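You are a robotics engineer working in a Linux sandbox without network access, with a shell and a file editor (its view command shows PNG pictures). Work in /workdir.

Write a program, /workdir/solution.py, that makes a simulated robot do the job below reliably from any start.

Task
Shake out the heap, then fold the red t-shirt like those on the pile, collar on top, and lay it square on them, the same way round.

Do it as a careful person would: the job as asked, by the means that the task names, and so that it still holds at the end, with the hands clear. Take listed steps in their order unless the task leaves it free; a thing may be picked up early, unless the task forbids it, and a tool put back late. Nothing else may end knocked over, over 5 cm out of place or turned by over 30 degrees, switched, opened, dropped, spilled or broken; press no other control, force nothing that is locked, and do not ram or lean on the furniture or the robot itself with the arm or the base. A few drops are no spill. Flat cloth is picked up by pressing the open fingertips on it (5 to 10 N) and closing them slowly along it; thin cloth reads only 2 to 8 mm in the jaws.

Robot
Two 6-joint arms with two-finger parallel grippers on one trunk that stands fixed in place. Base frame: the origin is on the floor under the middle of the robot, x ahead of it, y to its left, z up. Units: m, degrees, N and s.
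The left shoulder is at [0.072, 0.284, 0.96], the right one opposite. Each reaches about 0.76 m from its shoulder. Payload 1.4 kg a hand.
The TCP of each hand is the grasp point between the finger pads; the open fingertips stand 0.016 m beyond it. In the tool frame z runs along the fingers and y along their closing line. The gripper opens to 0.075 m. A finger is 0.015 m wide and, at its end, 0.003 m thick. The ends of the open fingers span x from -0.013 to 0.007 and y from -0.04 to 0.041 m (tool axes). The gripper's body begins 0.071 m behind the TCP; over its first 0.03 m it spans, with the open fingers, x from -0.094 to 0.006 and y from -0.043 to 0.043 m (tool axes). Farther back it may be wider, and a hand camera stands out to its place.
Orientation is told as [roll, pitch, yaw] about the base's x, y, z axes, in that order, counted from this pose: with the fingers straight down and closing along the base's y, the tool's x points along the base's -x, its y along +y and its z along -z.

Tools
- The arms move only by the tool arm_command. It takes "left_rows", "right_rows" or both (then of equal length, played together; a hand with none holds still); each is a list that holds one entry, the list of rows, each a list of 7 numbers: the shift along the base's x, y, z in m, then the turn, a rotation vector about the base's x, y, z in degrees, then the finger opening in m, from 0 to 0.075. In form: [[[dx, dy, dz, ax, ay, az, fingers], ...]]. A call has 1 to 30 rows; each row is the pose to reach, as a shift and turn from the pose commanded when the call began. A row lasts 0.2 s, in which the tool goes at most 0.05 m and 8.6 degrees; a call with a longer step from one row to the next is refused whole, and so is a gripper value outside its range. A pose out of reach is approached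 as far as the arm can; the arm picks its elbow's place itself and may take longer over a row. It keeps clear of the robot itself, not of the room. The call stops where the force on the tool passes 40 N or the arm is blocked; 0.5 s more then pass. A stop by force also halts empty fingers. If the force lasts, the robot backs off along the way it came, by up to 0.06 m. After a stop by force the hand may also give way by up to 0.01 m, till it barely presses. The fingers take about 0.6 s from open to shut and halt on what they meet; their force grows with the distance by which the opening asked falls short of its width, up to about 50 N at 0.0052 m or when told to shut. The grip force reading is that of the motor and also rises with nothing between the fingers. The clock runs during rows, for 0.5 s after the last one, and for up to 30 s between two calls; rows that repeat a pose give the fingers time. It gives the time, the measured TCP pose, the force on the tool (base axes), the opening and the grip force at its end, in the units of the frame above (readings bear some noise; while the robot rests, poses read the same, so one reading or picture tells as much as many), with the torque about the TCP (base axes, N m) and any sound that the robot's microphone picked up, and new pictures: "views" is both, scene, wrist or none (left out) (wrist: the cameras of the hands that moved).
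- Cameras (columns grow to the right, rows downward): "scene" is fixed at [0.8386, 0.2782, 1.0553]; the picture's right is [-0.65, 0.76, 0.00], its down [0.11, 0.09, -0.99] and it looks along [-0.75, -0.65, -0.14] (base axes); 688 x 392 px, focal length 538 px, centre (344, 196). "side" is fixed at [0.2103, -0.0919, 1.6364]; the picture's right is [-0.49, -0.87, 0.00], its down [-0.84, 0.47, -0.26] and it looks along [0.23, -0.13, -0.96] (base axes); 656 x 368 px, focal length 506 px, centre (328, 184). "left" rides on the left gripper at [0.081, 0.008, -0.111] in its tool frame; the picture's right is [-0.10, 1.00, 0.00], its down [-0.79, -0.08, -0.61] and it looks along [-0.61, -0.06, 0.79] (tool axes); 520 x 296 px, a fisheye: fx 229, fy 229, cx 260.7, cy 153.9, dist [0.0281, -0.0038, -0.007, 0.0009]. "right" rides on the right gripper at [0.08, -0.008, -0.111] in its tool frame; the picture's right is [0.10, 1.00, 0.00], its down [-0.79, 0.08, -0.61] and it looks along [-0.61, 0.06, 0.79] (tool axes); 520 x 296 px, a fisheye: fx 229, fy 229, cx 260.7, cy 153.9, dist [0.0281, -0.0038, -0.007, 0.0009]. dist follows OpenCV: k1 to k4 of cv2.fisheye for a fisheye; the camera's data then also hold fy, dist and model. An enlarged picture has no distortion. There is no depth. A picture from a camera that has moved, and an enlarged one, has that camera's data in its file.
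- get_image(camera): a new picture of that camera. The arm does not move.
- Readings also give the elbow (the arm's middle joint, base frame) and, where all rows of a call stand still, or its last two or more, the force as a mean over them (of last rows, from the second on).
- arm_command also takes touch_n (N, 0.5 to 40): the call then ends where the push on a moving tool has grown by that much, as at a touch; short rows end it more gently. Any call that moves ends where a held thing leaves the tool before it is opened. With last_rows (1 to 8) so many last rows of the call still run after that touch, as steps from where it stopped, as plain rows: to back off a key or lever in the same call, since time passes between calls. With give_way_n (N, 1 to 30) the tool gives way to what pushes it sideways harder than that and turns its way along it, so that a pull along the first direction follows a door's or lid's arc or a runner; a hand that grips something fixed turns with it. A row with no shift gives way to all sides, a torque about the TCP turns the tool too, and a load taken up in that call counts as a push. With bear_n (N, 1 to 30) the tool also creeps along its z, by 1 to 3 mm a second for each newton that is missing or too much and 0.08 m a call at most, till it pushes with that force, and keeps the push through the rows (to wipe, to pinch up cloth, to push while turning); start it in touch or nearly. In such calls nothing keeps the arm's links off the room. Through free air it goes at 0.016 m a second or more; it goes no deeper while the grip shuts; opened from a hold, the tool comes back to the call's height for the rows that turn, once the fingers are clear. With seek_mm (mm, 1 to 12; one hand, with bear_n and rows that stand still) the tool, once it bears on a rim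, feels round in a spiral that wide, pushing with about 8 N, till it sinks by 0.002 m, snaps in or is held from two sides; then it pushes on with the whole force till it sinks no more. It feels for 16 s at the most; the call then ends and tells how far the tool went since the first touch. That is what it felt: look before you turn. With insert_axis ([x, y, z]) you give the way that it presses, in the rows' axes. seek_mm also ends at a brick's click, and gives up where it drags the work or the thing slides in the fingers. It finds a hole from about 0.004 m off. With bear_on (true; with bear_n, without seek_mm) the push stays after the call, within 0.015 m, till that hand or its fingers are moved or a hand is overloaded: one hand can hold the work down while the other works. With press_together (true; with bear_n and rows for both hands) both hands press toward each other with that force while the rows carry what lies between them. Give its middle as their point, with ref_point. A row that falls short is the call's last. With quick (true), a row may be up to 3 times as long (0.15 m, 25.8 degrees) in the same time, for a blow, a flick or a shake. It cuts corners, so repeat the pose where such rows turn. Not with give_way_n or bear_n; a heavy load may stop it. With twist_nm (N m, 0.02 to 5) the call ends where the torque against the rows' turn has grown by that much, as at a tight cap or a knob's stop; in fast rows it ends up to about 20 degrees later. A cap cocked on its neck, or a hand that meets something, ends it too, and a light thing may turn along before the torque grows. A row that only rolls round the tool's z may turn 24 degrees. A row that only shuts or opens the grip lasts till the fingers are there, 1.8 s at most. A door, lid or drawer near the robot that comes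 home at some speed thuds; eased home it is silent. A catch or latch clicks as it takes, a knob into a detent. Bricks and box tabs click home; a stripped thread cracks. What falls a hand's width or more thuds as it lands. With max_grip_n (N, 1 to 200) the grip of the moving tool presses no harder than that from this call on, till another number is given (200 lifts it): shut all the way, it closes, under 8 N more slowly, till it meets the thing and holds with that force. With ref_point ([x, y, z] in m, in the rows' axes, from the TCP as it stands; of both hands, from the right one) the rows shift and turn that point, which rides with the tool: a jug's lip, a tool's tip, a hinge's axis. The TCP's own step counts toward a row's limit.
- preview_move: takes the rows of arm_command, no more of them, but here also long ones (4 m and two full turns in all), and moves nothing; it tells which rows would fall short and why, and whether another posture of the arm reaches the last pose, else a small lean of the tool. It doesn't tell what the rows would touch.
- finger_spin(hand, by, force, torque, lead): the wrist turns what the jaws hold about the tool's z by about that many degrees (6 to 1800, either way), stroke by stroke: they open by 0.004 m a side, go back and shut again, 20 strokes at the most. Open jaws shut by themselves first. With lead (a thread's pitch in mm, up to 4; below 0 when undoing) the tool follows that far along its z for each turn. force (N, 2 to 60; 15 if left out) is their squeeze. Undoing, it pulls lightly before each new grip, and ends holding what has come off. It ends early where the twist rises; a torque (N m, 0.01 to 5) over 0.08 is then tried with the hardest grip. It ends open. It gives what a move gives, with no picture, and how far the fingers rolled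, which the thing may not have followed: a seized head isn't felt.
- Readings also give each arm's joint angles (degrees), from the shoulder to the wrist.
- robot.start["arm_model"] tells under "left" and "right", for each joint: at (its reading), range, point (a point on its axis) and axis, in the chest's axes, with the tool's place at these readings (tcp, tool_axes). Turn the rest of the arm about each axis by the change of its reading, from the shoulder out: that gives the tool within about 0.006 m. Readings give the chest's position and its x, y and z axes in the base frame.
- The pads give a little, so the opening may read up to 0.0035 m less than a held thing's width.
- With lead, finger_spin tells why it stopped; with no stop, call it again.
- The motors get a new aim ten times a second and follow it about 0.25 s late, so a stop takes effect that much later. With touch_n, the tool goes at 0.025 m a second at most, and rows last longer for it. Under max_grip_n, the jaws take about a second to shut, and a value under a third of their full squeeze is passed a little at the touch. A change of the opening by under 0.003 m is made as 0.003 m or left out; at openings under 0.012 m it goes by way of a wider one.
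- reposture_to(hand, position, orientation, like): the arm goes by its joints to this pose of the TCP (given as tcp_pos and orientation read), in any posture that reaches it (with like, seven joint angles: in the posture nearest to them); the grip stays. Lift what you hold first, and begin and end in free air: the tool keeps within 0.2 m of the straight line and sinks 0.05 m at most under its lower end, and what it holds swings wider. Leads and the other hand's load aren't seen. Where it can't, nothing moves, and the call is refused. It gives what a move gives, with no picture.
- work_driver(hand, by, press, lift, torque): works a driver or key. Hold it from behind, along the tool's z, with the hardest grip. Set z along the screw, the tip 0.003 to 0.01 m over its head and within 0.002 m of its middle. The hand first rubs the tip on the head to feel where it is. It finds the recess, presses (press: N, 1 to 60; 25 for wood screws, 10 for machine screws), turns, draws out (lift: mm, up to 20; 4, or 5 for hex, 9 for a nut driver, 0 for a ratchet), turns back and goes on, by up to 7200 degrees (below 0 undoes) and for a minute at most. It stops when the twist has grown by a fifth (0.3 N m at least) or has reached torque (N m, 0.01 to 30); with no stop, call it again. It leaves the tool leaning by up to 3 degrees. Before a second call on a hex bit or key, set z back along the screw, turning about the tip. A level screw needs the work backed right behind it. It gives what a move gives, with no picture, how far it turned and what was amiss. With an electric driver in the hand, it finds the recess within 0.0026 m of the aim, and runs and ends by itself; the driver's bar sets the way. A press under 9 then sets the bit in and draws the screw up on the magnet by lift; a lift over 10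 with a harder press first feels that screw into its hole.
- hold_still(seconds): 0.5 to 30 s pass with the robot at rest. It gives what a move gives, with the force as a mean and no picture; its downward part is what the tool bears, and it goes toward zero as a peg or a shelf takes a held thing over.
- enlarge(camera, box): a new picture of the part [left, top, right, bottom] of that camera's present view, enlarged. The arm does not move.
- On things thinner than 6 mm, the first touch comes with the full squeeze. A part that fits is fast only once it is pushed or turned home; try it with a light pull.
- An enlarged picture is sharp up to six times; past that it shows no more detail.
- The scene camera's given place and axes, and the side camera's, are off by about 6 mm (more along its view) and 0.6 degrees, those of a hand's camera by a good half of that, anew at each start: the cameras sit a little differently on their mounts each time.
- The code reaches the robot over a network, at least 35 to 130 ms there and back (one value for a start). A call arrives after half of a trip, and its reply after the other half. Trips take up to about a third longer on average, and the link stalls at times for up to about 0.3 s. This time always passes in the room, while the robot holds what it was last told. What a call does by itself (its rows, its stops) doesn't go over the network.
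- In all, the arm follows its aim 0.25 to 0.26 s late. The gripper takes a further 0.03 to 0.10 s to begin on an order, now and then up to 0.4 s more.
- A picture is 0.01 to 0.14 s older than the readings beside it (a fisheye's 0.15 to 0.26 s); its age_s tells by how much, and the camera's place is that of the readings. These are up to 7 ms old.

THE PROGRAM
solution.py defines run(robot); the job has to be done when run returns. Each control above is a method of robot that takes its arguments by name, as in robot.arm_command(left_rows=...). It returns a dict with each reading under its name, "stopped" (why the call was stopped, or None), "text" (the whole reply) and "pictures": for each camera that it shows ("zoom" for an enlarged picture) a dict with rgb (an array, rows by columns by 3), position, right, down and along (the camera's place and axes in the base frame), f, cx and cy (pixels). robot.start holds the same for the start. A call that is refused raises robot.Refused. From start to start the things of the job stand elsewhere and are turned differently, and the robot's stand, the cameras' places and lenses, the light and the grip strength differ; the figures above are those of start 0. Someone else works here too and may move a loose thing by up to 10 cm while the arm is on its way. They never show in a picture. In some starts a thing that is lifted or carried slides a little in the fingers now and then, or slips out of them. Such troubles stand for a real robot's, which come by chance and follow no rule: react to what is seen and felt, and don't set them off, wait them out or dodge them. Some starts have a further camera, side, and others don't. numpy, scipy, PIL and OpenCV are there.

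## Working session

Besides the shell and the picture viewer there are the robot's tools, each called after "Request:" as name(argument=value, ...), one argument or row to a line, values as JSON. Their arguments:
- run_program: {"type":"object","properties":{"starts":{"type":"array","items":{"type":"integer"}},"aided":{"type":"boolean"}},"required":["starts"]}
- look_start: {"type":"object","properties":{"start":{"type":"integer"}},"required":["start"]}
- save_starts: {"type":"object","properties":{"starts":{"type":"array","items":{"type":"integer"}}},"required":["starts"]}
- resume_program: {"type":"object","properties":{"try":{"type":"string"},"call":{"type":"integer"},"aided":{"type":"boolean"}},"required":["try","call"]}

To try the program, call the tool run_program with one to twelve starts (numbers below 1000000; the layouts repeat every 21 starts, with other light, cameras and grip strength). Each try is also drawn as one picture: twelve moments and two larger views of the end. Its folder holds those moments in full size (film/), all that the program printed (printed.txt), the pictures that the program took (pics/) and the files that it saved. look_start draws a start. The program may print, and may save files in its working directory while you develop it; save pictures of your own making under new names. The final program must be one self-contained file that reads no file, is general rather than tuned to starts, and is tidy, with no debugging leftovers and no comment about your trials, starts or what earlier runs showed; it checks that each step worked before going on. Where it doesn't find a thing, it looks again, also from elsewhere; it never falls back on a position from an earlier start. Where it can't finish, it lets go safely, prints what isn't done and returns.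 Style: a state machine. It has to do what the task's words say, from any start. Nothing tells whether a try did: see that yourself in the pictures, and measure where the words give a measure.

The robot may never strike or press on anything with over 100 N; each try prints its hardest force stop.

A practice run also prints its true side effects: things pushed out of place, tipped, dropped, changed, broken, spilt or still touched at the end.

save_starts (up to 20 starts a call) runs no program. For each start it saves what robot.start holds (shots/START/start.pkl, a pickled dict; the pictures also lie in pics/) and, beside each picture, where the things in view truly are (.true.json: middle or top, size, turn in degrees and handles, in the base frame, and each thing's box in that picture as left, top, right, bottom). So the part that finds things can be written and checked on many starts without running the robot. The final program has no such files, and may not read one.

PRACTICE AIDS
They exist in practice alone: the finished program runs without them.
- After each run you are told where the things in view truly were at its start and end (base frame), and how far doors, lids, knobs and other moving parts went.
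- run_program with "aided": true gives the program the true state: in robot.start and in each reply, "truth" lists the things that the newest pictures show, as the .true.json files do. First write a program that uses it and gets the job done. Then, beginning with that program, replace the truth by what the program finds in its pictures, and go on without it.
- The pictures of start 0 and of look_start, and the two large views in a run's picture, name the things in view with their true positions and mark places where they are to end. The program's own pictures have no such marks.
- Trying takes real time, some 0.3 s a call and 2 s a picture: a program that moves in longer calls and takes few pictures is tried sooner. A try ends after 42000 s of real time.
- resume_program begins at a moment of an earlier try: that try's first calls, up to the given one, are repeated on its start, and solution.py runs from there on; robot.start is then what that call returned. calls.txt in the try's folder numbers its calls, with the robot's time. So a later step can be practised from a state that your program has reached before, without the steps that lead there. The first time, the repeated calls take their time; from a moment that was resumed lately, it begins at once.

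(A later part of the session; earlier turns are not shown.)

```bash
cd /workdir; ls; ls src; wc -l src/p*.py; ls -t /tmp/bash_jobs.* | head
```

```text
build.py
calib_an.py
coll.py
ed.py
exp
fake.py
hand_masks.pkl
layouts.py
mont.py
pics
res.py
runs
seq.py
shots
show.py
solution.py
src
start0
top.py
tops.py
view
vs2.py
vsearch.py
__pycache__
base.py
dev.py
e_common.py
harness.py
p1_geom.py
p2_arms.py
p3_cam.py
p4_things.py
p5_shirt.py
p6_moves.py
p7_slide.py
p8_job.py
prog.py
   162 src/p1_geom.py
   129 src/p2_arms.py
   262 src/p3_cam.py
   115 src/p4_things.py
   134 src/p5_shirt.py
   222 src/p6_moves.py
   183 src/p7_slide.py
   347 src/p8_job.py
  1554 src/prog.py
  3108 total
9f49654e182f
```

```bash
cd /workdir; cat src/p1_*.py
```

```text
"""Shake out a red t-shirt, fold it like those on the pile and lay it on them."""
from collections import Counter

import cv2
import numpy as np
from scipy.ndimage import map_coordinates
from scipy.optimize import least_squares
from scipy.spatial.transform import Rotation

HANDS = ('left', 'right')
TABLE_Z = 0.74
UP = np.array([0., 0., 1.])


class Trouble(Exception):
    """A step did not work; the message says how."""


# ---------------------------------------------------------------- geometry

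def rx(a):
    c, s = np.cos(np.radians(a)), np.sin(np.radians(a))
    return np.array([[1, 0, 0], [0, c, -s], [0, s, c]])


def ry(a):
    c, s = np.cos(np.radians(a)), np.sin(np.radians(a))
    return np.array([[c, 0, s], [0, 1, 0], [-s, 0, c]])


def rz(a):
    c, s = np.cos(np.radians(a)), np.sin(np.radians(a))
    return np.array([[c, -s, 0], [s, c, 0], [0, 0, 1]])


def to_rotvec(R):
    return Rotation.from_matrix(R).as_rotvec(degrees=True)


def from_rotvec(v):
    return Rotation.from_rotvec(v, degrees=True).as_matrix()


def heading(v):
    return np.degrees(np.arctan2(v[..., 1], v[..., 0]))


def wrap(a, period=360):
    return (a + period / 2) % period - period / 2


def unit(v):
    return v / np.linalg.norm(v, axis=-1, keepdims=True)


def turned(vectors, angles):
    c, s = np.cos(np.radians(angles)), np.sin(np.radians(angles))
    return np.stack([c * vectors[..., 0] - s * vectors[..., 1], s * vectors[..., 0] + c * vectors[..., 1]], -1)


def towards(angle):
    return turned(np.array([1., 0.]), angle)


def at_height(xy, z):
    xy = np.asarray(xy, float)[..., :2]
    return np.concatenate([xy, np.full(xy.shape[:-1] + (1,), z)], -1)


class Frame:
    """A place and heading on the table: u runs along the heading, v to its left."""

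    def __init__(self, x, y, angle):
        self.origin, self.angle = np.array([x, y], float), float(angle)
        self.axes, self.place = rz(angle)[:2, :2], np.array([x, y, angle], float)

    def world(self, uv):
        return self.origin + np.asarray(uv, float) @ self.axes.T

    def local(self, xy):
        return (np.asarray(xy, float)[..., :2] - self.origin) @ self.axes

    def moved(self, uv, turn=0.):
        return Frame(*self.world(uv), self.angle + turn)


# -------------------------------------------------------------- kinematics

DOWN = np.diag([-1., 1., -1.])
SIDE = {'left': 1., 'right': -1.}
BASE = {'left': np.array([0.06, 0.3, 0.96]), 'right': np.array([0.06, -0.3, 0.96])}
UPPER_ARM, FOREARM, FOREARM_RISE, WRIST_LINK = 0.264, 0.245, 0.06, 0.074
WRIST_TO_TCP = np.array([0.044, 0., 0.1663])
TCP_TO_CAMERA = np.array([0.081, 0., -0.111])
TRUNK_FRONT = 0.165
FINGERTIP = 0.016
JOINT_LOW = np.array([-148., -88., 18., -88., 2., -118.])
JOINT_HIGH = np.array([173., 118., 175., 88., 178., 118.])


def tool(yaw=0., lean=0., roll=0.):
    """Fingers down, leaned towards the heading `yaw`, closing across it unless rolled."""
    return rz(yaw) @ ry(-lean) @ rz(roll) @ DOWN


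def forward(hand, q):
    s = -SIDE[hand]
    R = rz(s * q[0])
    p = BASE[hand] + R @ [0.02, 0, 0]
    R = R @ ry(q[1])
    p = p + R @ [0, 0, UPPER_ARM]
    R = R @ ry(q[2] - 90)
    p = p + R @ [FOREARM, 0, FOREARM_RISE]
    R = R @ ry(q[3] - 90)
    p = p + R @ [0, 0, -WRIST_LINK]
    R = R @ rx(-s * (q[4] - 90)) @ rz(-s * q[5]) @ DOWN
    return p + R @ WRIST_TO_TCP, R


def inverse(hand, p, R):
    s = -SIDE[hand]
    w = p - R @ WRIST_TO_TCP - BASE[hand]
    azimuth = heading(w)
    M = rz(-azimuth) @ R @ DOWN
    pitch = np.arctan2(M[0, 2], M[2, 2])
    swing = np.degrees(np.arcsin(np.clip(-M[1, 2], -1, 1)))
    roll = np.degrees(np.arctan2(M[1, 0], M[1, 1]))
    x = np.hypot(w[0], w[1]) - 0.02 + WRIST_LINK * np.sin(pitch)
    z = w[2] + WRIST_LINK * np.cos(pitch)
    fore = np.hypot(FOREARM, FOREARM_RISE)
    c = (x * x + z * z - UPPER_ARM ** 2 - fore ** 2) / (2 * UPPER_ARM * fore)
    if abs(c) > 1:
        return None
    bend = np.arccos(c)
    q2 = np.degrees(np.arctan2(x, z) - np.arctan2(fore * np.sin(bend), UPPER_ARM + fore * c))
    q3 = np.degrees(bend + np.arctan2(FOREARM_RISE, FOREARM))
    return np.array([s * azimuth, q2, q3, np.degrees(pitch) - q2 - q3 + 180, 90 - s * swing, -s * roll])


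def slack(hand, p, R):
    """Degrees left to the nearest joint limit; negative when the pose is out of reach."""
    q = inverse(hand, np.asarray(p, float), R)
    return -99. if q is None else min((q - JOINT_LOW).min(), (JOINT_HIGH - q).min())


def within_reach(hand, p, R):
    """The pose itself or, if it lies just beyond the arm's reach, the nearest one towards the shoulder."""
    inward = unit(BASE[hand] - p + R @ WRIST_TO_TCP)
    for distance in np.arange(0, 0.06, 0.002):
        if inverse(hand, p + (distance - 0.003) * inward, R) is not None and slack(hand, p + distance * inward, R) > 0.5:
            return p + distance * inward, R
    return p, R


def clear_of_trunk(p, R):
    """Whether the hand's camera and wrist stay in front of the trunk."""
    return min((p + R @ TCP_TO_CAMERA)[0] - 0.02, (p - R @ WRIST_TO_TCP)[0] - 0.03) > TRUNK_FRONT


def read_pose(reply, hand):
    turn = Rotation.from_euler('xyz', reply[hand + '_orientation'], degrees=True)
    return np.array(reply[hand + '_tcp_pos']), turn.as_matrix() @ DOWN
```

```bash
cd /workdir; cat src/p2_*.py src/p3_*.py
```

```text
def leaning(hand, p, yaw=0., lean=0., roll=0., room=4., limits=(-30, 110)):
    """The pose at p whose lean is nearest to the wished one and within reach."""
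    p = np.array(p, float)
    for trial in sorted(range(limits[0], limits[1] + 1, 2), key=lambda t: abs(t - lean)):
        R = tool(yaw, trial, roll)
        if slack(hand, p, R) > room:
            return p, R
    raise Trouble(f'the {hand} hand cannot reach {np.round(p, 2)}')


# ------------------------------------------------------------------ motion

class Arms:
    """Keeps the commanded poses and sends rows to the robot."""

    def __init__(self, robot):
        self.robot, self.reply = robot, robot.start
        self.aim = {h: read_pose(self.reply, h) for h in HANDS}
        self.opening = {h: self.width(h) if self.width(h) > 0.015 else 0. for h in HANDS}
        self.in_step, self.deeper = True, {h: 0. for h in HANDS}

    def width(self, hand):
        return min(self.reply[hand + '_gripper_width'], 0.075)

    def holds(self, hand):
        return self.opening[hand] == 0 and self.width(hand) > 0.0008

    def path(self, *hands):
        return Path(self, hands or HANDS)

    def play(self, rows, views=None, **options):
        count = len(next(iter(rows.values())))
        for first in range(0, count, 30):
            part = {h: r[first:first + 30] for h, r in rows.items()}
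            arguments = {h + '_rows': [[[*map(float, p - self.aim[h][0]), *map(float, to_rotvec(R @ self.aim[h][1].T)),
                                         float(opening)] for p, R, opening in r]] for h, r in part.items()}
            if views and first + 30 >= count:
                arguments['views'] = views
            try:
                self.reply = self.robot.arm_command(**arguments, **options)
            except self.robot.Refused as refusal:
                raise Trouble(f'a move was refused: {refusal}')
            short = next((line for line in self.reply['text'].splitlines() if 'out of reach' in line), None)
            cut = self.reply['stopped'] or short
            if 'touch_n' in options and cut and "row's line" in cut:
                self.aim.update({h: self._reached(h, r[-1][0]) for h, r in part.items()})
                break
            for h, r in part.items():
                self.aim[h] = read_pose(self.reply, h) if cut else r[-1][:2]
                self.opening[h] = r[-1][2] if not cut else self.width(h) if self.width(h) > 0.015 else 0.
            if cut:
                self.in_step &= not short
                raise Trouble(cut)
        return self.reply

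    def _reached(self, hand, goal):
        """The commanded pose after a touch has ended a straight move to the goal."""
        start, R = self.aim[hand]
        way = unit(goal - start)
        return start + way * (way @ (read_pose(self.reply, hand)[0] - start)), R

    def get_in_step(self):
        """After a move fell short, the commanded poses are known only roughly: set them anew."""
        if not self.in_step:
            for hand, (p, R) in self.aim.items():
                angles = Rotation.from_matrix(R @ DOWN).as_euler('xyz', degrees=True)
                try:
                    self.reply = self.robot.reposture_to(hand=hand, position=p.tolist(), orientation=angles.tolist(),
                                                         like=self.reply[hand + '_joint angles'])
                except self.robot.Refused:
                    self.aim[hand] = read_pose(self.reply, hand)
            self.in_step = True


class Path:
    """Rows for one or both hands, put together stretch by stretch."""

    def __init__(self, arms, hands):
        self.arms, self.rows = arms, {h: [] for h in hands}
        self.at, self.opening = dict(arms.aim), dict(arms.opening)

    @staticmethod
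    def _between(hand, start, goal, count, by_joints):
        """Poses along the straight line or, if so wished or that leaves the reach, along the joints' way."""
        steps = np.arange(1, count + 1) / count
        turn = to_rotvec(goal[1] @ start[1].T)
        line = [within_reach(hand, start[0] + (goal[0] - start[0]) * s, from_rotvec(turn * s) @ start[1]) for s in steps]
        a, b = inverse(hand, *start), inverse(hand, *goal)
        if a is None or b is None or not by_joints and all(slack(hand, *pose) > 0.4 for pose in line):
            return line
        return [forward(hand, a + (b - a) * s) for s in steps]

    def to(self, goals, step=0.047, turn=8.3, rows=1, by_joints=False, opening=None):
        """Move the given hands together, in as few rows as the step and turn per row allow."""
        goals = {h: within_reach(h, np.array(g[0], float), g[1]) for h, g in goals.items()}
        while True:
            poses = {h: self._between(h, self.at[h], g, rows, by_joints) for h, g in goals.items()}
            need = max([max(np.linalg.norm(b[0] - a[0]) / step, np.linalg.norm(to_rotvec(b[1] @ a[1].T)) / turn)
                        for h in poses for a, b in zip([self.at[h]] + poses[h], poses[h])], default=0)
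            if need <= 1 or rows > 90:
                break
            rows = max(rows + 1, int(rows * need))
        for h in self.rows:
            begin = self.opening[h]
            if h in goals:
                self.at[h] = goals[h]
                self.opening[h] = begin if opening is None else opening
            widths = np.linspace(begin, self.opening[h], rows + 1)[1:]
            self.rows[h] += [(*pose, w) for pose, w in zip(poses.get(h, [self.at[h]] * rows), widths)]
        return self

    def by(self, shift, hands=None, **how):
        return self.to({h: (self.at[h][0] + shift, self.at[h][1]) for h in hands or self.rows}, **how)

    def wait(self, rows=1):
        return self.to({}, rows=rows)

    def fingers(self, opening, hands=None):
        """Set the opening for the rows that follow."""
        self.opening.update({h: opening for h in hands or self.rows})
        return self

    def run(self, **options):
        rows, self.rows = self.rows, {h: [] for h in self.rows}
        reply = self.arms.play(rows, **options)
        self.at, self.opening = dict(self.arms.aim), dict(self.arms.opening)
        return reply


# ----------------------------------------------------------------- cameras

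class View:
    """A picture with its camera, which may be turned about the fingertips to correct it."""

    def __init__(self, picture, hand, reply):
        self.picture, self.rgb, self.hand, self.reply = picture, picture['rgb'], hand, reply
        self.pivot, R = read_pose(reply, hand)
        azimuth = heading(self.pivot - R @ WRIST_TO_TCP - BASE[hand])
        pitch_axis = rz(azimuth)[:, 1]
        self.wrist_axes = np.array([pitch_axis, unit(np.cross(pitch_axis, R[:, 2])), R[:, 2]]).T
        self.clear = clear_of_hand(picture, reply[hand + '_gripper_width'])
        self.correct(np.zeros(3))

    def correct(self, turn, shift=0.):
        c, R = self.picture, from_rotvec(turn)
        self.turn, self.shift = turn, shift
        self.position = self.pivot + R @ (c['position'] - self.pivot) + shift
        self.axes = R @ np.array([c['right'], c['down'], c['along']]).T
        return self

    def _distort(self, angle):
        k, a = self.picture['dist'], angle * angle
        return 1 + a * (k[0] + a * (k[1] + a * (k[2] + a * k[3])))

    def project(self, points):
        c = self.picture
        x, y, z = np.moveaxis((np.asarray(points, float) - self.position) @ self.axes, -1, 0)
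        if 'dist' in c:
            r = np.hypot(x, y) + 1e-12
            angle = np.arctan2(r, z)
            scale = angle * self._distort(np.minimum(angle, 1.4)) / r
        else:
            scale = 1 / np.maximum(z, 1e-6)
        return np.stack([c['cx'] + c['f'] * scale * x, c['cy'] + c.get('fy', c['f']) * scale * y], -1)

    def rays(self, pixels):
        c = self.picture
        x = (pixels[..., 0] - c['cx']) / c['f']
        y = (pixels[..., 1] - c['cy']) / c.get('fy', c['f'])
        z = np.ones_like(x)
        if 'dist' in c:
            angle = r = np.hypot(x, y) + 1e-12
            for _ in range(6):
                angle = r / self._distort(angle)
            z = r / np.tan(angle)
        return unit(np.stack([x, y, z], -1)) @ self.axes.T

    def on_plane(self, pixels, z):
        d = self.rays(np.asarray(pixels, float))
        return self.position + d * ((z - self.position[2]) / d[..., 2])[..., None]


def sample(image, pixels, order=1):
    return map_coordinates(image, pixels.reshape(-1, 2).T[::-1], order=order).reshape(pixels.shape[:-1])


def clear_of_hand(picture, opening):
    """Mask of the pixels that neither the gripper nor the lens's rim covers."""
    mask = np.zeros(picture['rgb'].shape[:2], np.uint8)
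    if 'dist' not in picture:
        return mask + 1
    cv2.circle(mask, (260, 154), 250, 1, -1)
    mask[:2] = mask[-2:] = 0
    for s in (-1, 1):
        finger = np.array([(-14, 108), (14, 108), (100, 215), (100, 296), (-14, 296)], float)
        finger[:, 0] = 260 + s * (finger[:, 0] + 760 * opening)
        cv2.fillPoly(mask, [finger.astype(np.int32)], 0)
    mask[212:, 130:395] = 0
    return mask


def table_colour(view):
    """The table top's colour as this camera shows it."""
    pixels = view.project(at_height(np.mgrid[0.42:0.8:0.02, -0.9:0.28:0.02].reshape(2, -1).T, TABLE_Z))
    pixels = pixels[sample(view.clear, pixels, 0) > 0].astype(int)
    colours = view.rgb[pixels[:, 1], pixels[:, 0]].astype(float)
    return np.median(colours[colours[:, 2] >= np.median(colours[:, 2])], 0) if len(colours) > 30 else None


class TableEdges:
    """The table's near edge (0) and left edge (1) as one hand-camera view shows them."""

    INWARD = np.array([[1., 0, 0], [0, -1, 0]])

    def __init__(self, view, white):
        self.view = view
        rgb = cv2.GaussianBlur(view.rgb.astype(np.float32), (0, 0), 0.9) / white
        light = rgb.mean(2)
        likeness = light - 1.5 * (rgb.max(2) - rgb.min(2))
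        self.likeness = np.minimum(likeness / np.percentile(likeness[view.clear > 0], 85), 1.2)
        self.on_table = np.clip((self.likeness - 0.5) / 0.15, 0, 1) * view.clear
        self.rays = [np.zeros((0, 3))] * 2

    def _line(self, edge, offset, span, slope, count):
        """Pixels along an edge and the pixel directions that lead onto the table."""
        along = np.linspace(*span, count)
        across = np.asarray(offset)[..., None] + np.asarray(slope)[..., None] * (along - np.mean(span))
        along = np.broadcast_to(along, across.shape)
        points = at_height(np.stack([along, across] if edge else [across, along], -1), TABLE_Z)
        pixels = self.view.project(points)
        normal = unit(np.gradient(pixels, axis=-2))[..., ::-1] * [1, -1]
        inward = self.view.project(points + 0.003 * self.INWARD[edge]) - pixels
        return pixels, normal * np.sign((normal * inward).sum(-1, keepdims=True))

    def search(self, edge, limits, span, most_slope):
        """Find the edge among the lines within these limits; returns its offset, or None."""
        offset, slope = np.meshgrid(np.arange(*limits, 0.003), np.arange(-most_slope, most_slope, 0.008))
        pixels, inward = self._line(edge, offset, span, slope, 50)
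        inner, outer = pixels + 2.5 * inward, pixels - 2.5 * inward
        step = np.clip(sample(self.likeness, inner) - sample(self.likeness, outer), 0, 0.25)
        weight = sample(self.on_table, inner) * sample(self.on_table, pixels + 10 * inward)
        strength = (step * weight * sample(self.view.clear, outer, 0)).mean(-1)
        best = np.unravel_index(strength.argmax(), strength.shape)
        if strength[best] > 0.035:
            self._trace(edge, *self._line(edge, offset[best], span, slope[best], 100))
            return offset[best]

    def _trace(self, edge, pixels, inward):
        """Keep the rays through the steepest steps close to a line."""
        s = np.arange(-4.5, 4.51, 0.5)
        across = pixels[:, None] + s[:, None] * inward[:, None]
        profile = sample(self.likeness, across)
        step = profile[:, 4:] - profile[:, :-4]
        rows, best = np.arange(len(step)), step.argmax(1).clip(1, step.shape[1] - 2)
        a, b, c = (step[rows, best + i] for i in (-1, 0, 1))
        found = pixels + (s[2:-2][best] + 0.25 * (a - c) / np.minimum(a - 2 * b + c, -1e-6))[:, None] * inward
        good = (b > 0.06) & (b >= a) & (b >= c) & (sample(self.view.clear, across, 0).min(1) > 0)
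        self.rays[edge] = self.view.rays(found[good & (sample(self.on_table, across[:, -1]) > 0.5)]) @ self.view.axes

    def misfit(self, corner):
        """How far, in pixels, the traced edges lie off those through the table's corner."""
        normals = unit(np.cross(at_height(corner, TABLE_Z) - self.view.position, np.cross(self.INWARD, UP)))
        return np.concatenate([r @ self.view.axes.T @ n for r, n in zip(self.rays, normals)]) * self.view.picture['f']


def robust_fit(misfits, priors, start):
    """Least squares that lets go of outliers among the misfits (pixels)."""
    x = np.array(start, float)
    for scale in (4., 0.7):
        def errors(y):
            m = misfits(y)
            return np.r_[0.5 * np.sign(m) * np.sqrt(np.log1p((m / scale) ** 2)), priors(y)]
        x = least_squares(errors, x, max_nfev=30).x
    misfits(x)
    return x


class Eyes:
    """Takes hand-camera pictures and corrects their cameras by the table's edges.

    The hands are truly turned a few degrees off their readings, about the fingertips.
    """

    def __init__(self, robot):
        self.robot = robot
        self.wrist_error = {h: np.zeros(3) for h in HANDS}
        self.white, self.corner, self.seen = {}, None, []

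    def view(self, reply, hand):
        view = View(reply['pictures'][hand], hand, reply)
        return view.correct(view.wrist_axes @ self.wrist_error[hand])

    def calibrate(self, reply):
        """Add this reply's pictures to those that fix the table's near left corner and the wrists' errors."""
        for hand in HANDS:
            if hand in reply['pictures']:
                view = self.view(reply, hand)
                white = self.white.get(hand, table_colour(view))
                if white is not None:
                    self.white[hand] = white
                    self.seen.append(TableEdges(view, white))
                    self._find_edges(self.seen[-1], 0.05)
        if self.corner is None:
            return False

        def misfits(x):
            for edges, own in zip(self.seen, x[8:].reshape(-1, 6)):
                wrist = x[2:8].reshape(2, 3)[HANDS.index(edges.view.hand)]
                edges.view.correct(edges.view.wrist_axes @ wrist + own[:3], own[3:] / 1000)
            return np.concatenate([edges.misfit(self.corner + x[:2] / 1000) for edges in self.seen])

        spread = np.r_[100, 100, [2.5, 1.5, 3.5] * 2, [0.7, 0.7, 0.7, 3, 3, 3] * len(self.seen)]
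        x = robust_fit(misfits, lambda x: x / spread,
                       np.r_[0, 0, self.wrist_error['left'], self.wrist_error['right'], np.zeros(6 * len(self.seen))])
        self.corner = self.corner + x[:2] / 1000
        self.wrist_error = dict(zip(HANDS, x[2:8].reshape(2, 3)))
        return True

    def _find_edges(self, edges, doubt):
        y = edges.view.position[1]
        half = 1.6 * (edges.view.position[2] - TABLE_Z)
        span = max(y - half, -0.95), min(y + half, 0.28)
        if self.corner is None:
            near = edges.search(0, (0.12, 0.55), span, 0.16)
            left = near and edges.search(1, (0.15, 0.6), (near + 0.04, near + 0.45), 0.16)
            self.corner = np.array([near, left]) if left else None
        else:
            near, left = self.corner
            doubt_left = doubt * (1 + 2 * abs(left - y))
            edges.search(0, (near - doubt, near + doubt), span, 3 * doubt)
            edges.search(1, (left - doubt_left, left + doubt_left), (near + 0.02, near + min(half, 0.55)), 3 * doubt)

    def survey(self, reply, hand):
        """A view from afar, set right by the table's edges in it."""
        view = self.view(reply, hand)
        edges, turn = TableEdges(view, self.white[hand]), view.turn
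        self._find_edges(edges, 0.03)

        def misfits(x):
            view.correct(turn + x[:3], x[3:] / 1000)
            return edges.misfit(self.corner)

        robust_fit(misfits, lambda x: x / [0.8, 0.8, 0.8, 3, 3, 3], np.zeros(6))
        return view

    def enlarged(self, view, points):
        """A sharper picture of these points from the camera that took the view."""
        pixels = view.project(points)
        size = view.rgb.shape[1::-1]
        low = np.clip(pixels.min(0), 0, np.subtract(size, 24))
        high = np.clip(pixels.max(0), low + 24, size)
        picture = self.robot.enlarge(camera=view.hand, box=[int(v) for v in (*low, *high)])['pictures']['zoom']
        return View(picture, view.hand, view.reply).correct(view.turn, view.shift)

    def top(self, view, z, box=None, cell=0.002):
        near, left = self.corner
        return TopView(view, self.white[view.hand], z, box or (near - 0.08, near + 0.78, left - 1.38, left + 0.04), cell)


class TopView:
    """A picture redrawn as a map of the plane at height z: rows run along x, columns along y."""

    def __init__(self, view, white, z, box, cell):
        self.view, self.z, self.cell, self.origin = view, z, cell, np.array([box[0], box[2]])
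        self.points = np.moveaxis(np.mgrid[box[0]:box[1]:cell, box[2]:box[3]:cell], 0, -1)
        pixels = view.project(at_height(self.points, z)).astype(np.float32)
        self.rgb = (cv2.remap(view.rgb, pixels, None, cv2.INTER_CUBIC) + 3.) / (white + 3)
        self.clear = cv2.remap(view.clear, pixels, None, cv2.INTER_NEAREST) > 0
        r, g, b = np.moveaxis(np.log(cv2.GaussianBlur(self.rgb, (0, 0), 1.)), -1, 0)
        self.hue, self.chroma = np.degrees(np.arctan2(g - b, r - g)), np.hypot(g - b, r - g)

    def coloured(self, hues, chroma):
        mask = (self.hue > hues[0]) & (self.hue < hues[1]) & (self.chroma > chroma) & (self.rgb.max(2) > 0.15)
        return cv2.morphologyEx((mask & self.clear).astype(np.uint8), cv2.MORPH_OPEN, np.ones((3, 3), np.uint8))

    def outline(self, mask):
        """The outline of the largest patch, as points on the table, and its area."""
        contours = cv2.findContours(mask, cv2.RETR_EXTERNAL, cv2.CHAIN_APPROX_NONE)[0]
        if not contours:
            return np.zeros((0, 2)), 0.
        contour = max(contours, key=cv2.contourArea)
        return self.origin + contour[:, 0, ::-1] * self.cell, cv2.contourArea(contour) * self.cell ** 2

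    def in_sight(self, points):
        """Which of the points lie well within what the camera sees."""
        return self.value(cv2.erode(self.clear.astype(np.uint8), np.ones((5, 5))), points, 0) > 0

    def value(self, image, points, order=1):
        return sample(image, ((points - self.origin) / self.cell)[..., ::-1], order)
```

```bash
cd /workdir; cat src/p4_*.py src/p5_*.py
```

```text
# ---------------------------------------------------------- tray and pile

RED = (-15, 30), 0.33
CARDBOARD = (34, 63), 0.17
TRAY_HEIGHT = 0.055
PILE_HEIGHT, SHIRT_HEIGHT = 0.042, 0.02
PILE_TOP = TABLE_Z + PILE_HEIGHT


class Box(Frame):
    """A rectangle on the table; `half` holds half its length (along u) and half its width."""

    def __init__(self, x, y, angle, half):
        super().__init__(x, y, angle)
        self.half = np.array(half, float)

    def corners(self):
        return self.world(self.half * [(-1, -1), (1, -1), (1, 1), (-1, 1)])

    def turned_to(self, angle):
        """The same rectangle, described by the one of its four headings nearest to angle."""
        quarters = int(np.round(wrap(angle - self.angle) / 90))
        return Box(*self.origin, wrap(self.angle + 90 * quarters), self.half[::-1] if quarters % 2 else self.half)

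    def lengthwise(self, angle):
        """The same rectangle, headed along its longer side and within a right angle of angle."""
        longer = self.angle + (90 if self.half[1] > self.half[0] else 0)
        return self.turned_to(angle + wrap(longer - angle, 180))

    def gap(self, places, half):
        """The clearance to rectangles of this half size at these places (rows of x, y, angle)."""
        offset, angle = self.local(places[..., :2]), places[..., 2] - self.angle
        c, s = abs(np.cos(np.radians(angle)))[..., None], abs(np.sin(np.radians(angle)))[..., None]
        along_own = abs(offset) - self.half - c * half - s * half[::-1]
        along_theirs = abs(turned(offset, -angle)) - half - c * self.half - s * self.half[::-1]
        return np.maximum(along_own, along_theirs).max(-1)


def outside(polygon, points):
    """Signed distance of points from a convex, anticlockwise polygon."""
    normals = unit(np.roll(polygon, -1, 0) - polygon)[:, ::-1] * [1, -1]
    return ((points[:, None] - polygon) * normals).sum(-1).max(1)


def fit_box(top, mask, depth, tolerance):
    """The upright box, with its top in the map's plane, that has the mask's outline; None if there is none."""
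    outline, area = top.outline(cv2.morphologyEx(mask, cv2.MORPH_CLOSE, np.ones((5, 5), np.uint8)))
    if area < 0.02:
        return None
    (x, y), size, angle = cv2.minAreaRect(outline.astype(np.float32))
    seen = top.in_sight(outline)
    if seen.mean() < 0.85:
        return None
    eye = top.view.position
    shrink = (eye[2] - top.z) / (eye[2] - top.z + depth)

    def errors(p):
        rim = Box(*p[:3], p[3:]).corners()
        hull = np.vstack([rim, eye[:2] + (rim - eye[:2]) * shrink])
        return outside(hull[cv2.convexHull(hull.astype(np.float32), returnPoints=False)[:, 0]], outline[seen][::2])

    fit = least_squares(errors, [x, y, angle, size[0] / 2, size[1] / 2], loss='cauchy', f_scale=0.003,
                        x_scale=[1, 1, 400, 1, 1])
    return Box(*fit.x[:3], fit.x[3:]) if np.percentile(abs(fit.fun), 70) < tolerance and min(fit.x[3:]) > 0.06 else None


def find_tray(eyes, view):
    top = eyes.top(view, TABLE_Z + TRAY_HEIGHT)
    return fit_box(top, top.coloured(*CARDBOARD), TRAY_HEIGHT, 0.005)


def pile_mask(top):
    """Cloth that is neither red nor the colour of cardboard."""
    return top.coloured((65, 181), 0.25) | top.coloured((-181, -60), 0.2)


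def find_pile(eyes, view):
    top = eyes.top(view, PILE_TOP - 0.005)
    return fit_box(top, pile_mask(top), PILE_HEIGHT - 0.01, 0.008)


def find_stack(eyes, view):
    """The pile with the red shirt on it."""
    top = eyes.top(view, PILE_TOP + SHIRT_HEIGHT / 2)
    return fit_box(top, pile_mask(top) | top.coloured(*RED), PILE_HEIGHT + SHIRT_HEIGHT / 2 - 0.005, 0.012)


def find_parcel(eyes, view, z):
    """The folded red shirt, where it lies at height z."""
    top = eyes.top(view, z + SHIRT_HEIGHT * 0.7)
    return fit_box(top, top.coloured(*RED), SHIRT_HEIGHT / 2, 0.012)


def neckline(eyes, view, neck, z):
    """How clearly the round seam of a collar's front stands out from the cloth's grain.

    The frame `neck` lies in the middle of the shirt's upper edge and heads away from its body.
    """
    zoom = eyes.enlarged(view, at_height(neck.world([(0.01, -0.08), (0.01, 0.08), (-0.11, -0.08), (-0.11, 0.08)]), z))
    x, y = neck.origin
    top = eyes.top(zoom, z, (x - 0.15, x + 0.15, y - 0.15, y + 0.15), 0.0005)
    shade = np.log(top.rgb.mean(2)).astype(np.float32)
    seams = cv2.GaussianBlur(shade, (0, 0), 7) - cv2.GaussianBlur(shade, (0, 0), 2)
    u, v, radius = (a[..., None] for a in np.mgrid[-0.085:-0.045:0.001, -0.014:0.0141:0.002, 0.045:0.066:0.005])
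    around = np.radians(np.linspace(-55, 55, 60))

    def darkness(bend):
        rise = 1 - np.cos(around)
        arcs = np.stack([u + radius * (rise if bend > 0 else rise.max() - rise), v + radius * np.sin(around)], -1)
        return np.percentile(top.value(seams, neck.world(arcs)), 35, axis=-1)

    like_a_collar, the_other_way = darkness(1), darkness(-1)
    return (like_a_collar.max() - the_other_way.mean()) / the_other_way.std()


# ------------------------------------------------------ the shirt's shape
#
# The shirt's frame lies in the middle of its hem and heads for its collar.

HALF_WIDTH, LENGTH, ARMPIT = 0.16, 0.425, 0.26
CLOTH_Z = TABLE_Z + 0.006
FOLD_LINE, PARCEL_LENGTH = 0.088, 0.215


class Cloth:
    """The outline of the red cloth on the table."""

    def __init__(self, top):
        self.top = top
        self.outline, self.area = top.outline(top.coloured(*RED))
        mask = np.zeros(top.clear.shape, np.uint8)
        if self.area:
            cv2.fillPoly(mask, [np.round((self.outline - top.origin) / top.cell)[:, ::-1].astype(np.int32)], 1)
        self.points = top.points[mask > 0]
        inner, outer = (cv2.distanceTransform(m, cv2.DIST_L2, 5) for m in (mask, 1 - mask))
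        self._depth = (inner - outer) * top.cell

    def depth(self, points):
        """How far inside the outline the points lie; negative outside."""
        return self.top.value(self._depth + 1, points) - 1

    def tip(self, direction, near=None, within=0.06):
        """The outline's outermost point in this direction, if so wished of those near a point."""
        ahead = self.outline @ towards(direction)
        if near is not None:
            ahead = ahead - 2 * np.maximum(np.linalg.norm(self.outline - near, axis=1) - within, 0)
        return self.outline[ahead.argmax()]

    def inside(self, tip, inset):
        """The point that lies this far into the cloth from a tip."""
        return tip + inset * unit(self.points[np.linalg.norm(self.points - tip, axis=1) < 0.035].mean(0) - tip)

    def tips(self):
        return np.unique([self.tip(direction) for direction in range(0, 360, 10)], axis=0)

    def far_ends(self):
        """Pairs of tips, those that lie farthest apart first."""
        tips = self.tips()
        return sorted(((a, b) for i, a in enumerate(tips) for b in tips[:i]), key=lambda ends: -np.linalg.norm(ends[0] - ends[1]))

    def hem(self, axis):
        """The two tips most like the ends of the hem of a shirt that heads roughly along `axis`, and how like (0 to 1)."""
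        best = None, 0.
        for a, b in self.far_ends():
            up = unit(turned(b - a, 90))
            up *= np.sign(up @ (self.points.mean(0) - a))
            if 1.45 * HALF_WIDTH < np.linalg.norm(b - a) < 2.15 * HALF_WIDTH and abs(wrap(heading(up) - axis)) < 30:
                edges = np.vstack([np.linspace(a, b, 20), np.linspace(a, a + 0.12 * up, 10), np.linspace(b, b + 0.12 * up, 10)])
                likeness = np.exp(-(self.depth(edges) / 0.018) ** 2).mean()
                best = max(best, ((a, b), likeness), key=lambda pair: pair[1])
        return best

    def body(self, guess, half):
        """The frame and half width that fit the hem and the sides below the sleeves."""
        points = self.outline[guess.local(self.outline)[:, 0] < ARMPIT - 0.04]
        if len(points) < 50:
            raise Trouble('the shirt is not where it was laid')

        def errors(x):
            u, v = Frame(*x[:3]).local(points).T
            return np.maximum(-u, abs(v) - x[3])

        x = least_squares(errors, [*guess.place, half], loss='cauchy', f_scale=0.004, x_scale=[1, 1, 300, 1]).x
        return Frame(*x[:3]), x[3]

    def follow(self, frame, side):
        """The shirt's frame again, by the hem, the collar and the side that is still spread out."""
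        u, v = frame.local(self.outline).T
        hem, edge = (u < 0.03) & (abs(v) < 0.06), (u > 0.06) & (u < ARMPIT - 0.04) & (side * v > FOLD_LINE + 0.03)
        if min(hem.sum(), edge.sum()) < 10:
            return frame
        origin = frame.world([np.median(u[hem]), np.median(v[edge]) - side * HALF_WIDTH])
        return Frame(*origin, heading(self.neck(frame).origin - origin))

    def neck(self, frame):
        """The middle of the collar's edge, between its two tips, as a frame that heads like the shirt's."""
        ends = [self.tip(frame.angle + 15 * s, frame.world([LENGTH + 0.01, 0.052 * s]), 0.03) for s in (1, -1)]
        return Frame(*np.mean(ends, 0), frame.angle).moved([-0.012, 0])

    def extent(self, frame, side, low, high):
        """How far the cloth reaches to this side (1 left, -1 right) between two levels above the hem."""
        u, v = frame.local(self.outline).T
        return np.max(side * v[(u > low) & (u < high)], initial=-1.)

    def sleeve_hold(self, frame, side):
        u, v = frame.local(self.points).T
        outer = (u > ARMPIT - 0.04) & (side * v > self.extent(frame, side, ARMPIT - 0.04, LENGTH) - 0.026)
        return np.array([u[outer].mean(), side * v[outer].mean()])

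    def hem_corner(self, frame, side):
        """Where the hem and a side meet, in the shirt's frame and mirrored to its left."""
        u, v = frame.local(self.outline).T
        v = side * v
        close = (u < 0.1) & (v > HALF_WIDTH - 0.06)
        if close.sum() < 20:
            raise Trouble('a corner of the hem is not to be seen')
        return np.array([np.percentile(u[close], 10), np.percentile(v[close & (u < u[close].min() + 0.05)], 85)])

    def flaw_of_side(self, frame, side):
        """What keeps this side from lying spread out, or None."""
        if self.extent(frame, side, ARMPIT - 0.03, LENGTH) < HALF_WIDTH + 0.025:
            return 'a sleeve is turned in'
        if self.depth(frame.world([LENGTH - 0.05, side * 0.11])) < 0:
            return 'a shoulder is turned in'
        edge = frame.world([(u, side * HALF_WIDTH) for u in np.arange(0.04, 0.21, 0.02)])
        if self.depth(edge).min() < -0.02 or self.depth(frame.world([0, side * HALF_WIDTH])) < -0.035:
            return 'a side is turned in'

    def flaw_of_fold(self, frame, side):
        """What is wrong with this side, which has been turned over, or None."""
        widths = [self.extent(frame, side, u, u + 0.06) for u in np.arange(0.02, 0.36, 0.06)]
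        if max(widths) > FOLD_LINE + 0.024 or min(widths) < FOLD_LINE - 0.028:
            return 'a side is not folded straight'

    def flaw(self, frame, half):
        """What keeps the shirt from lying spread out, or None."""
        u, v = frame.local(self.neck(frame).origin)
        if half < HALF_WIDTH - 0.009 or u < LENGTH - 0.018:
            return 'it lies in creases'
        if abs(v) > 0.018:
            return 'it lies askew'
        return self.flaw_of_side(frame, 1) or self.flaw_of_side(frame, -1)


def find_cloth(eyes, view):
    cloth = Cloth(eyes.top(view, CLOTH_Z))
    return cloth if cloth.area > 0.008 else None
```

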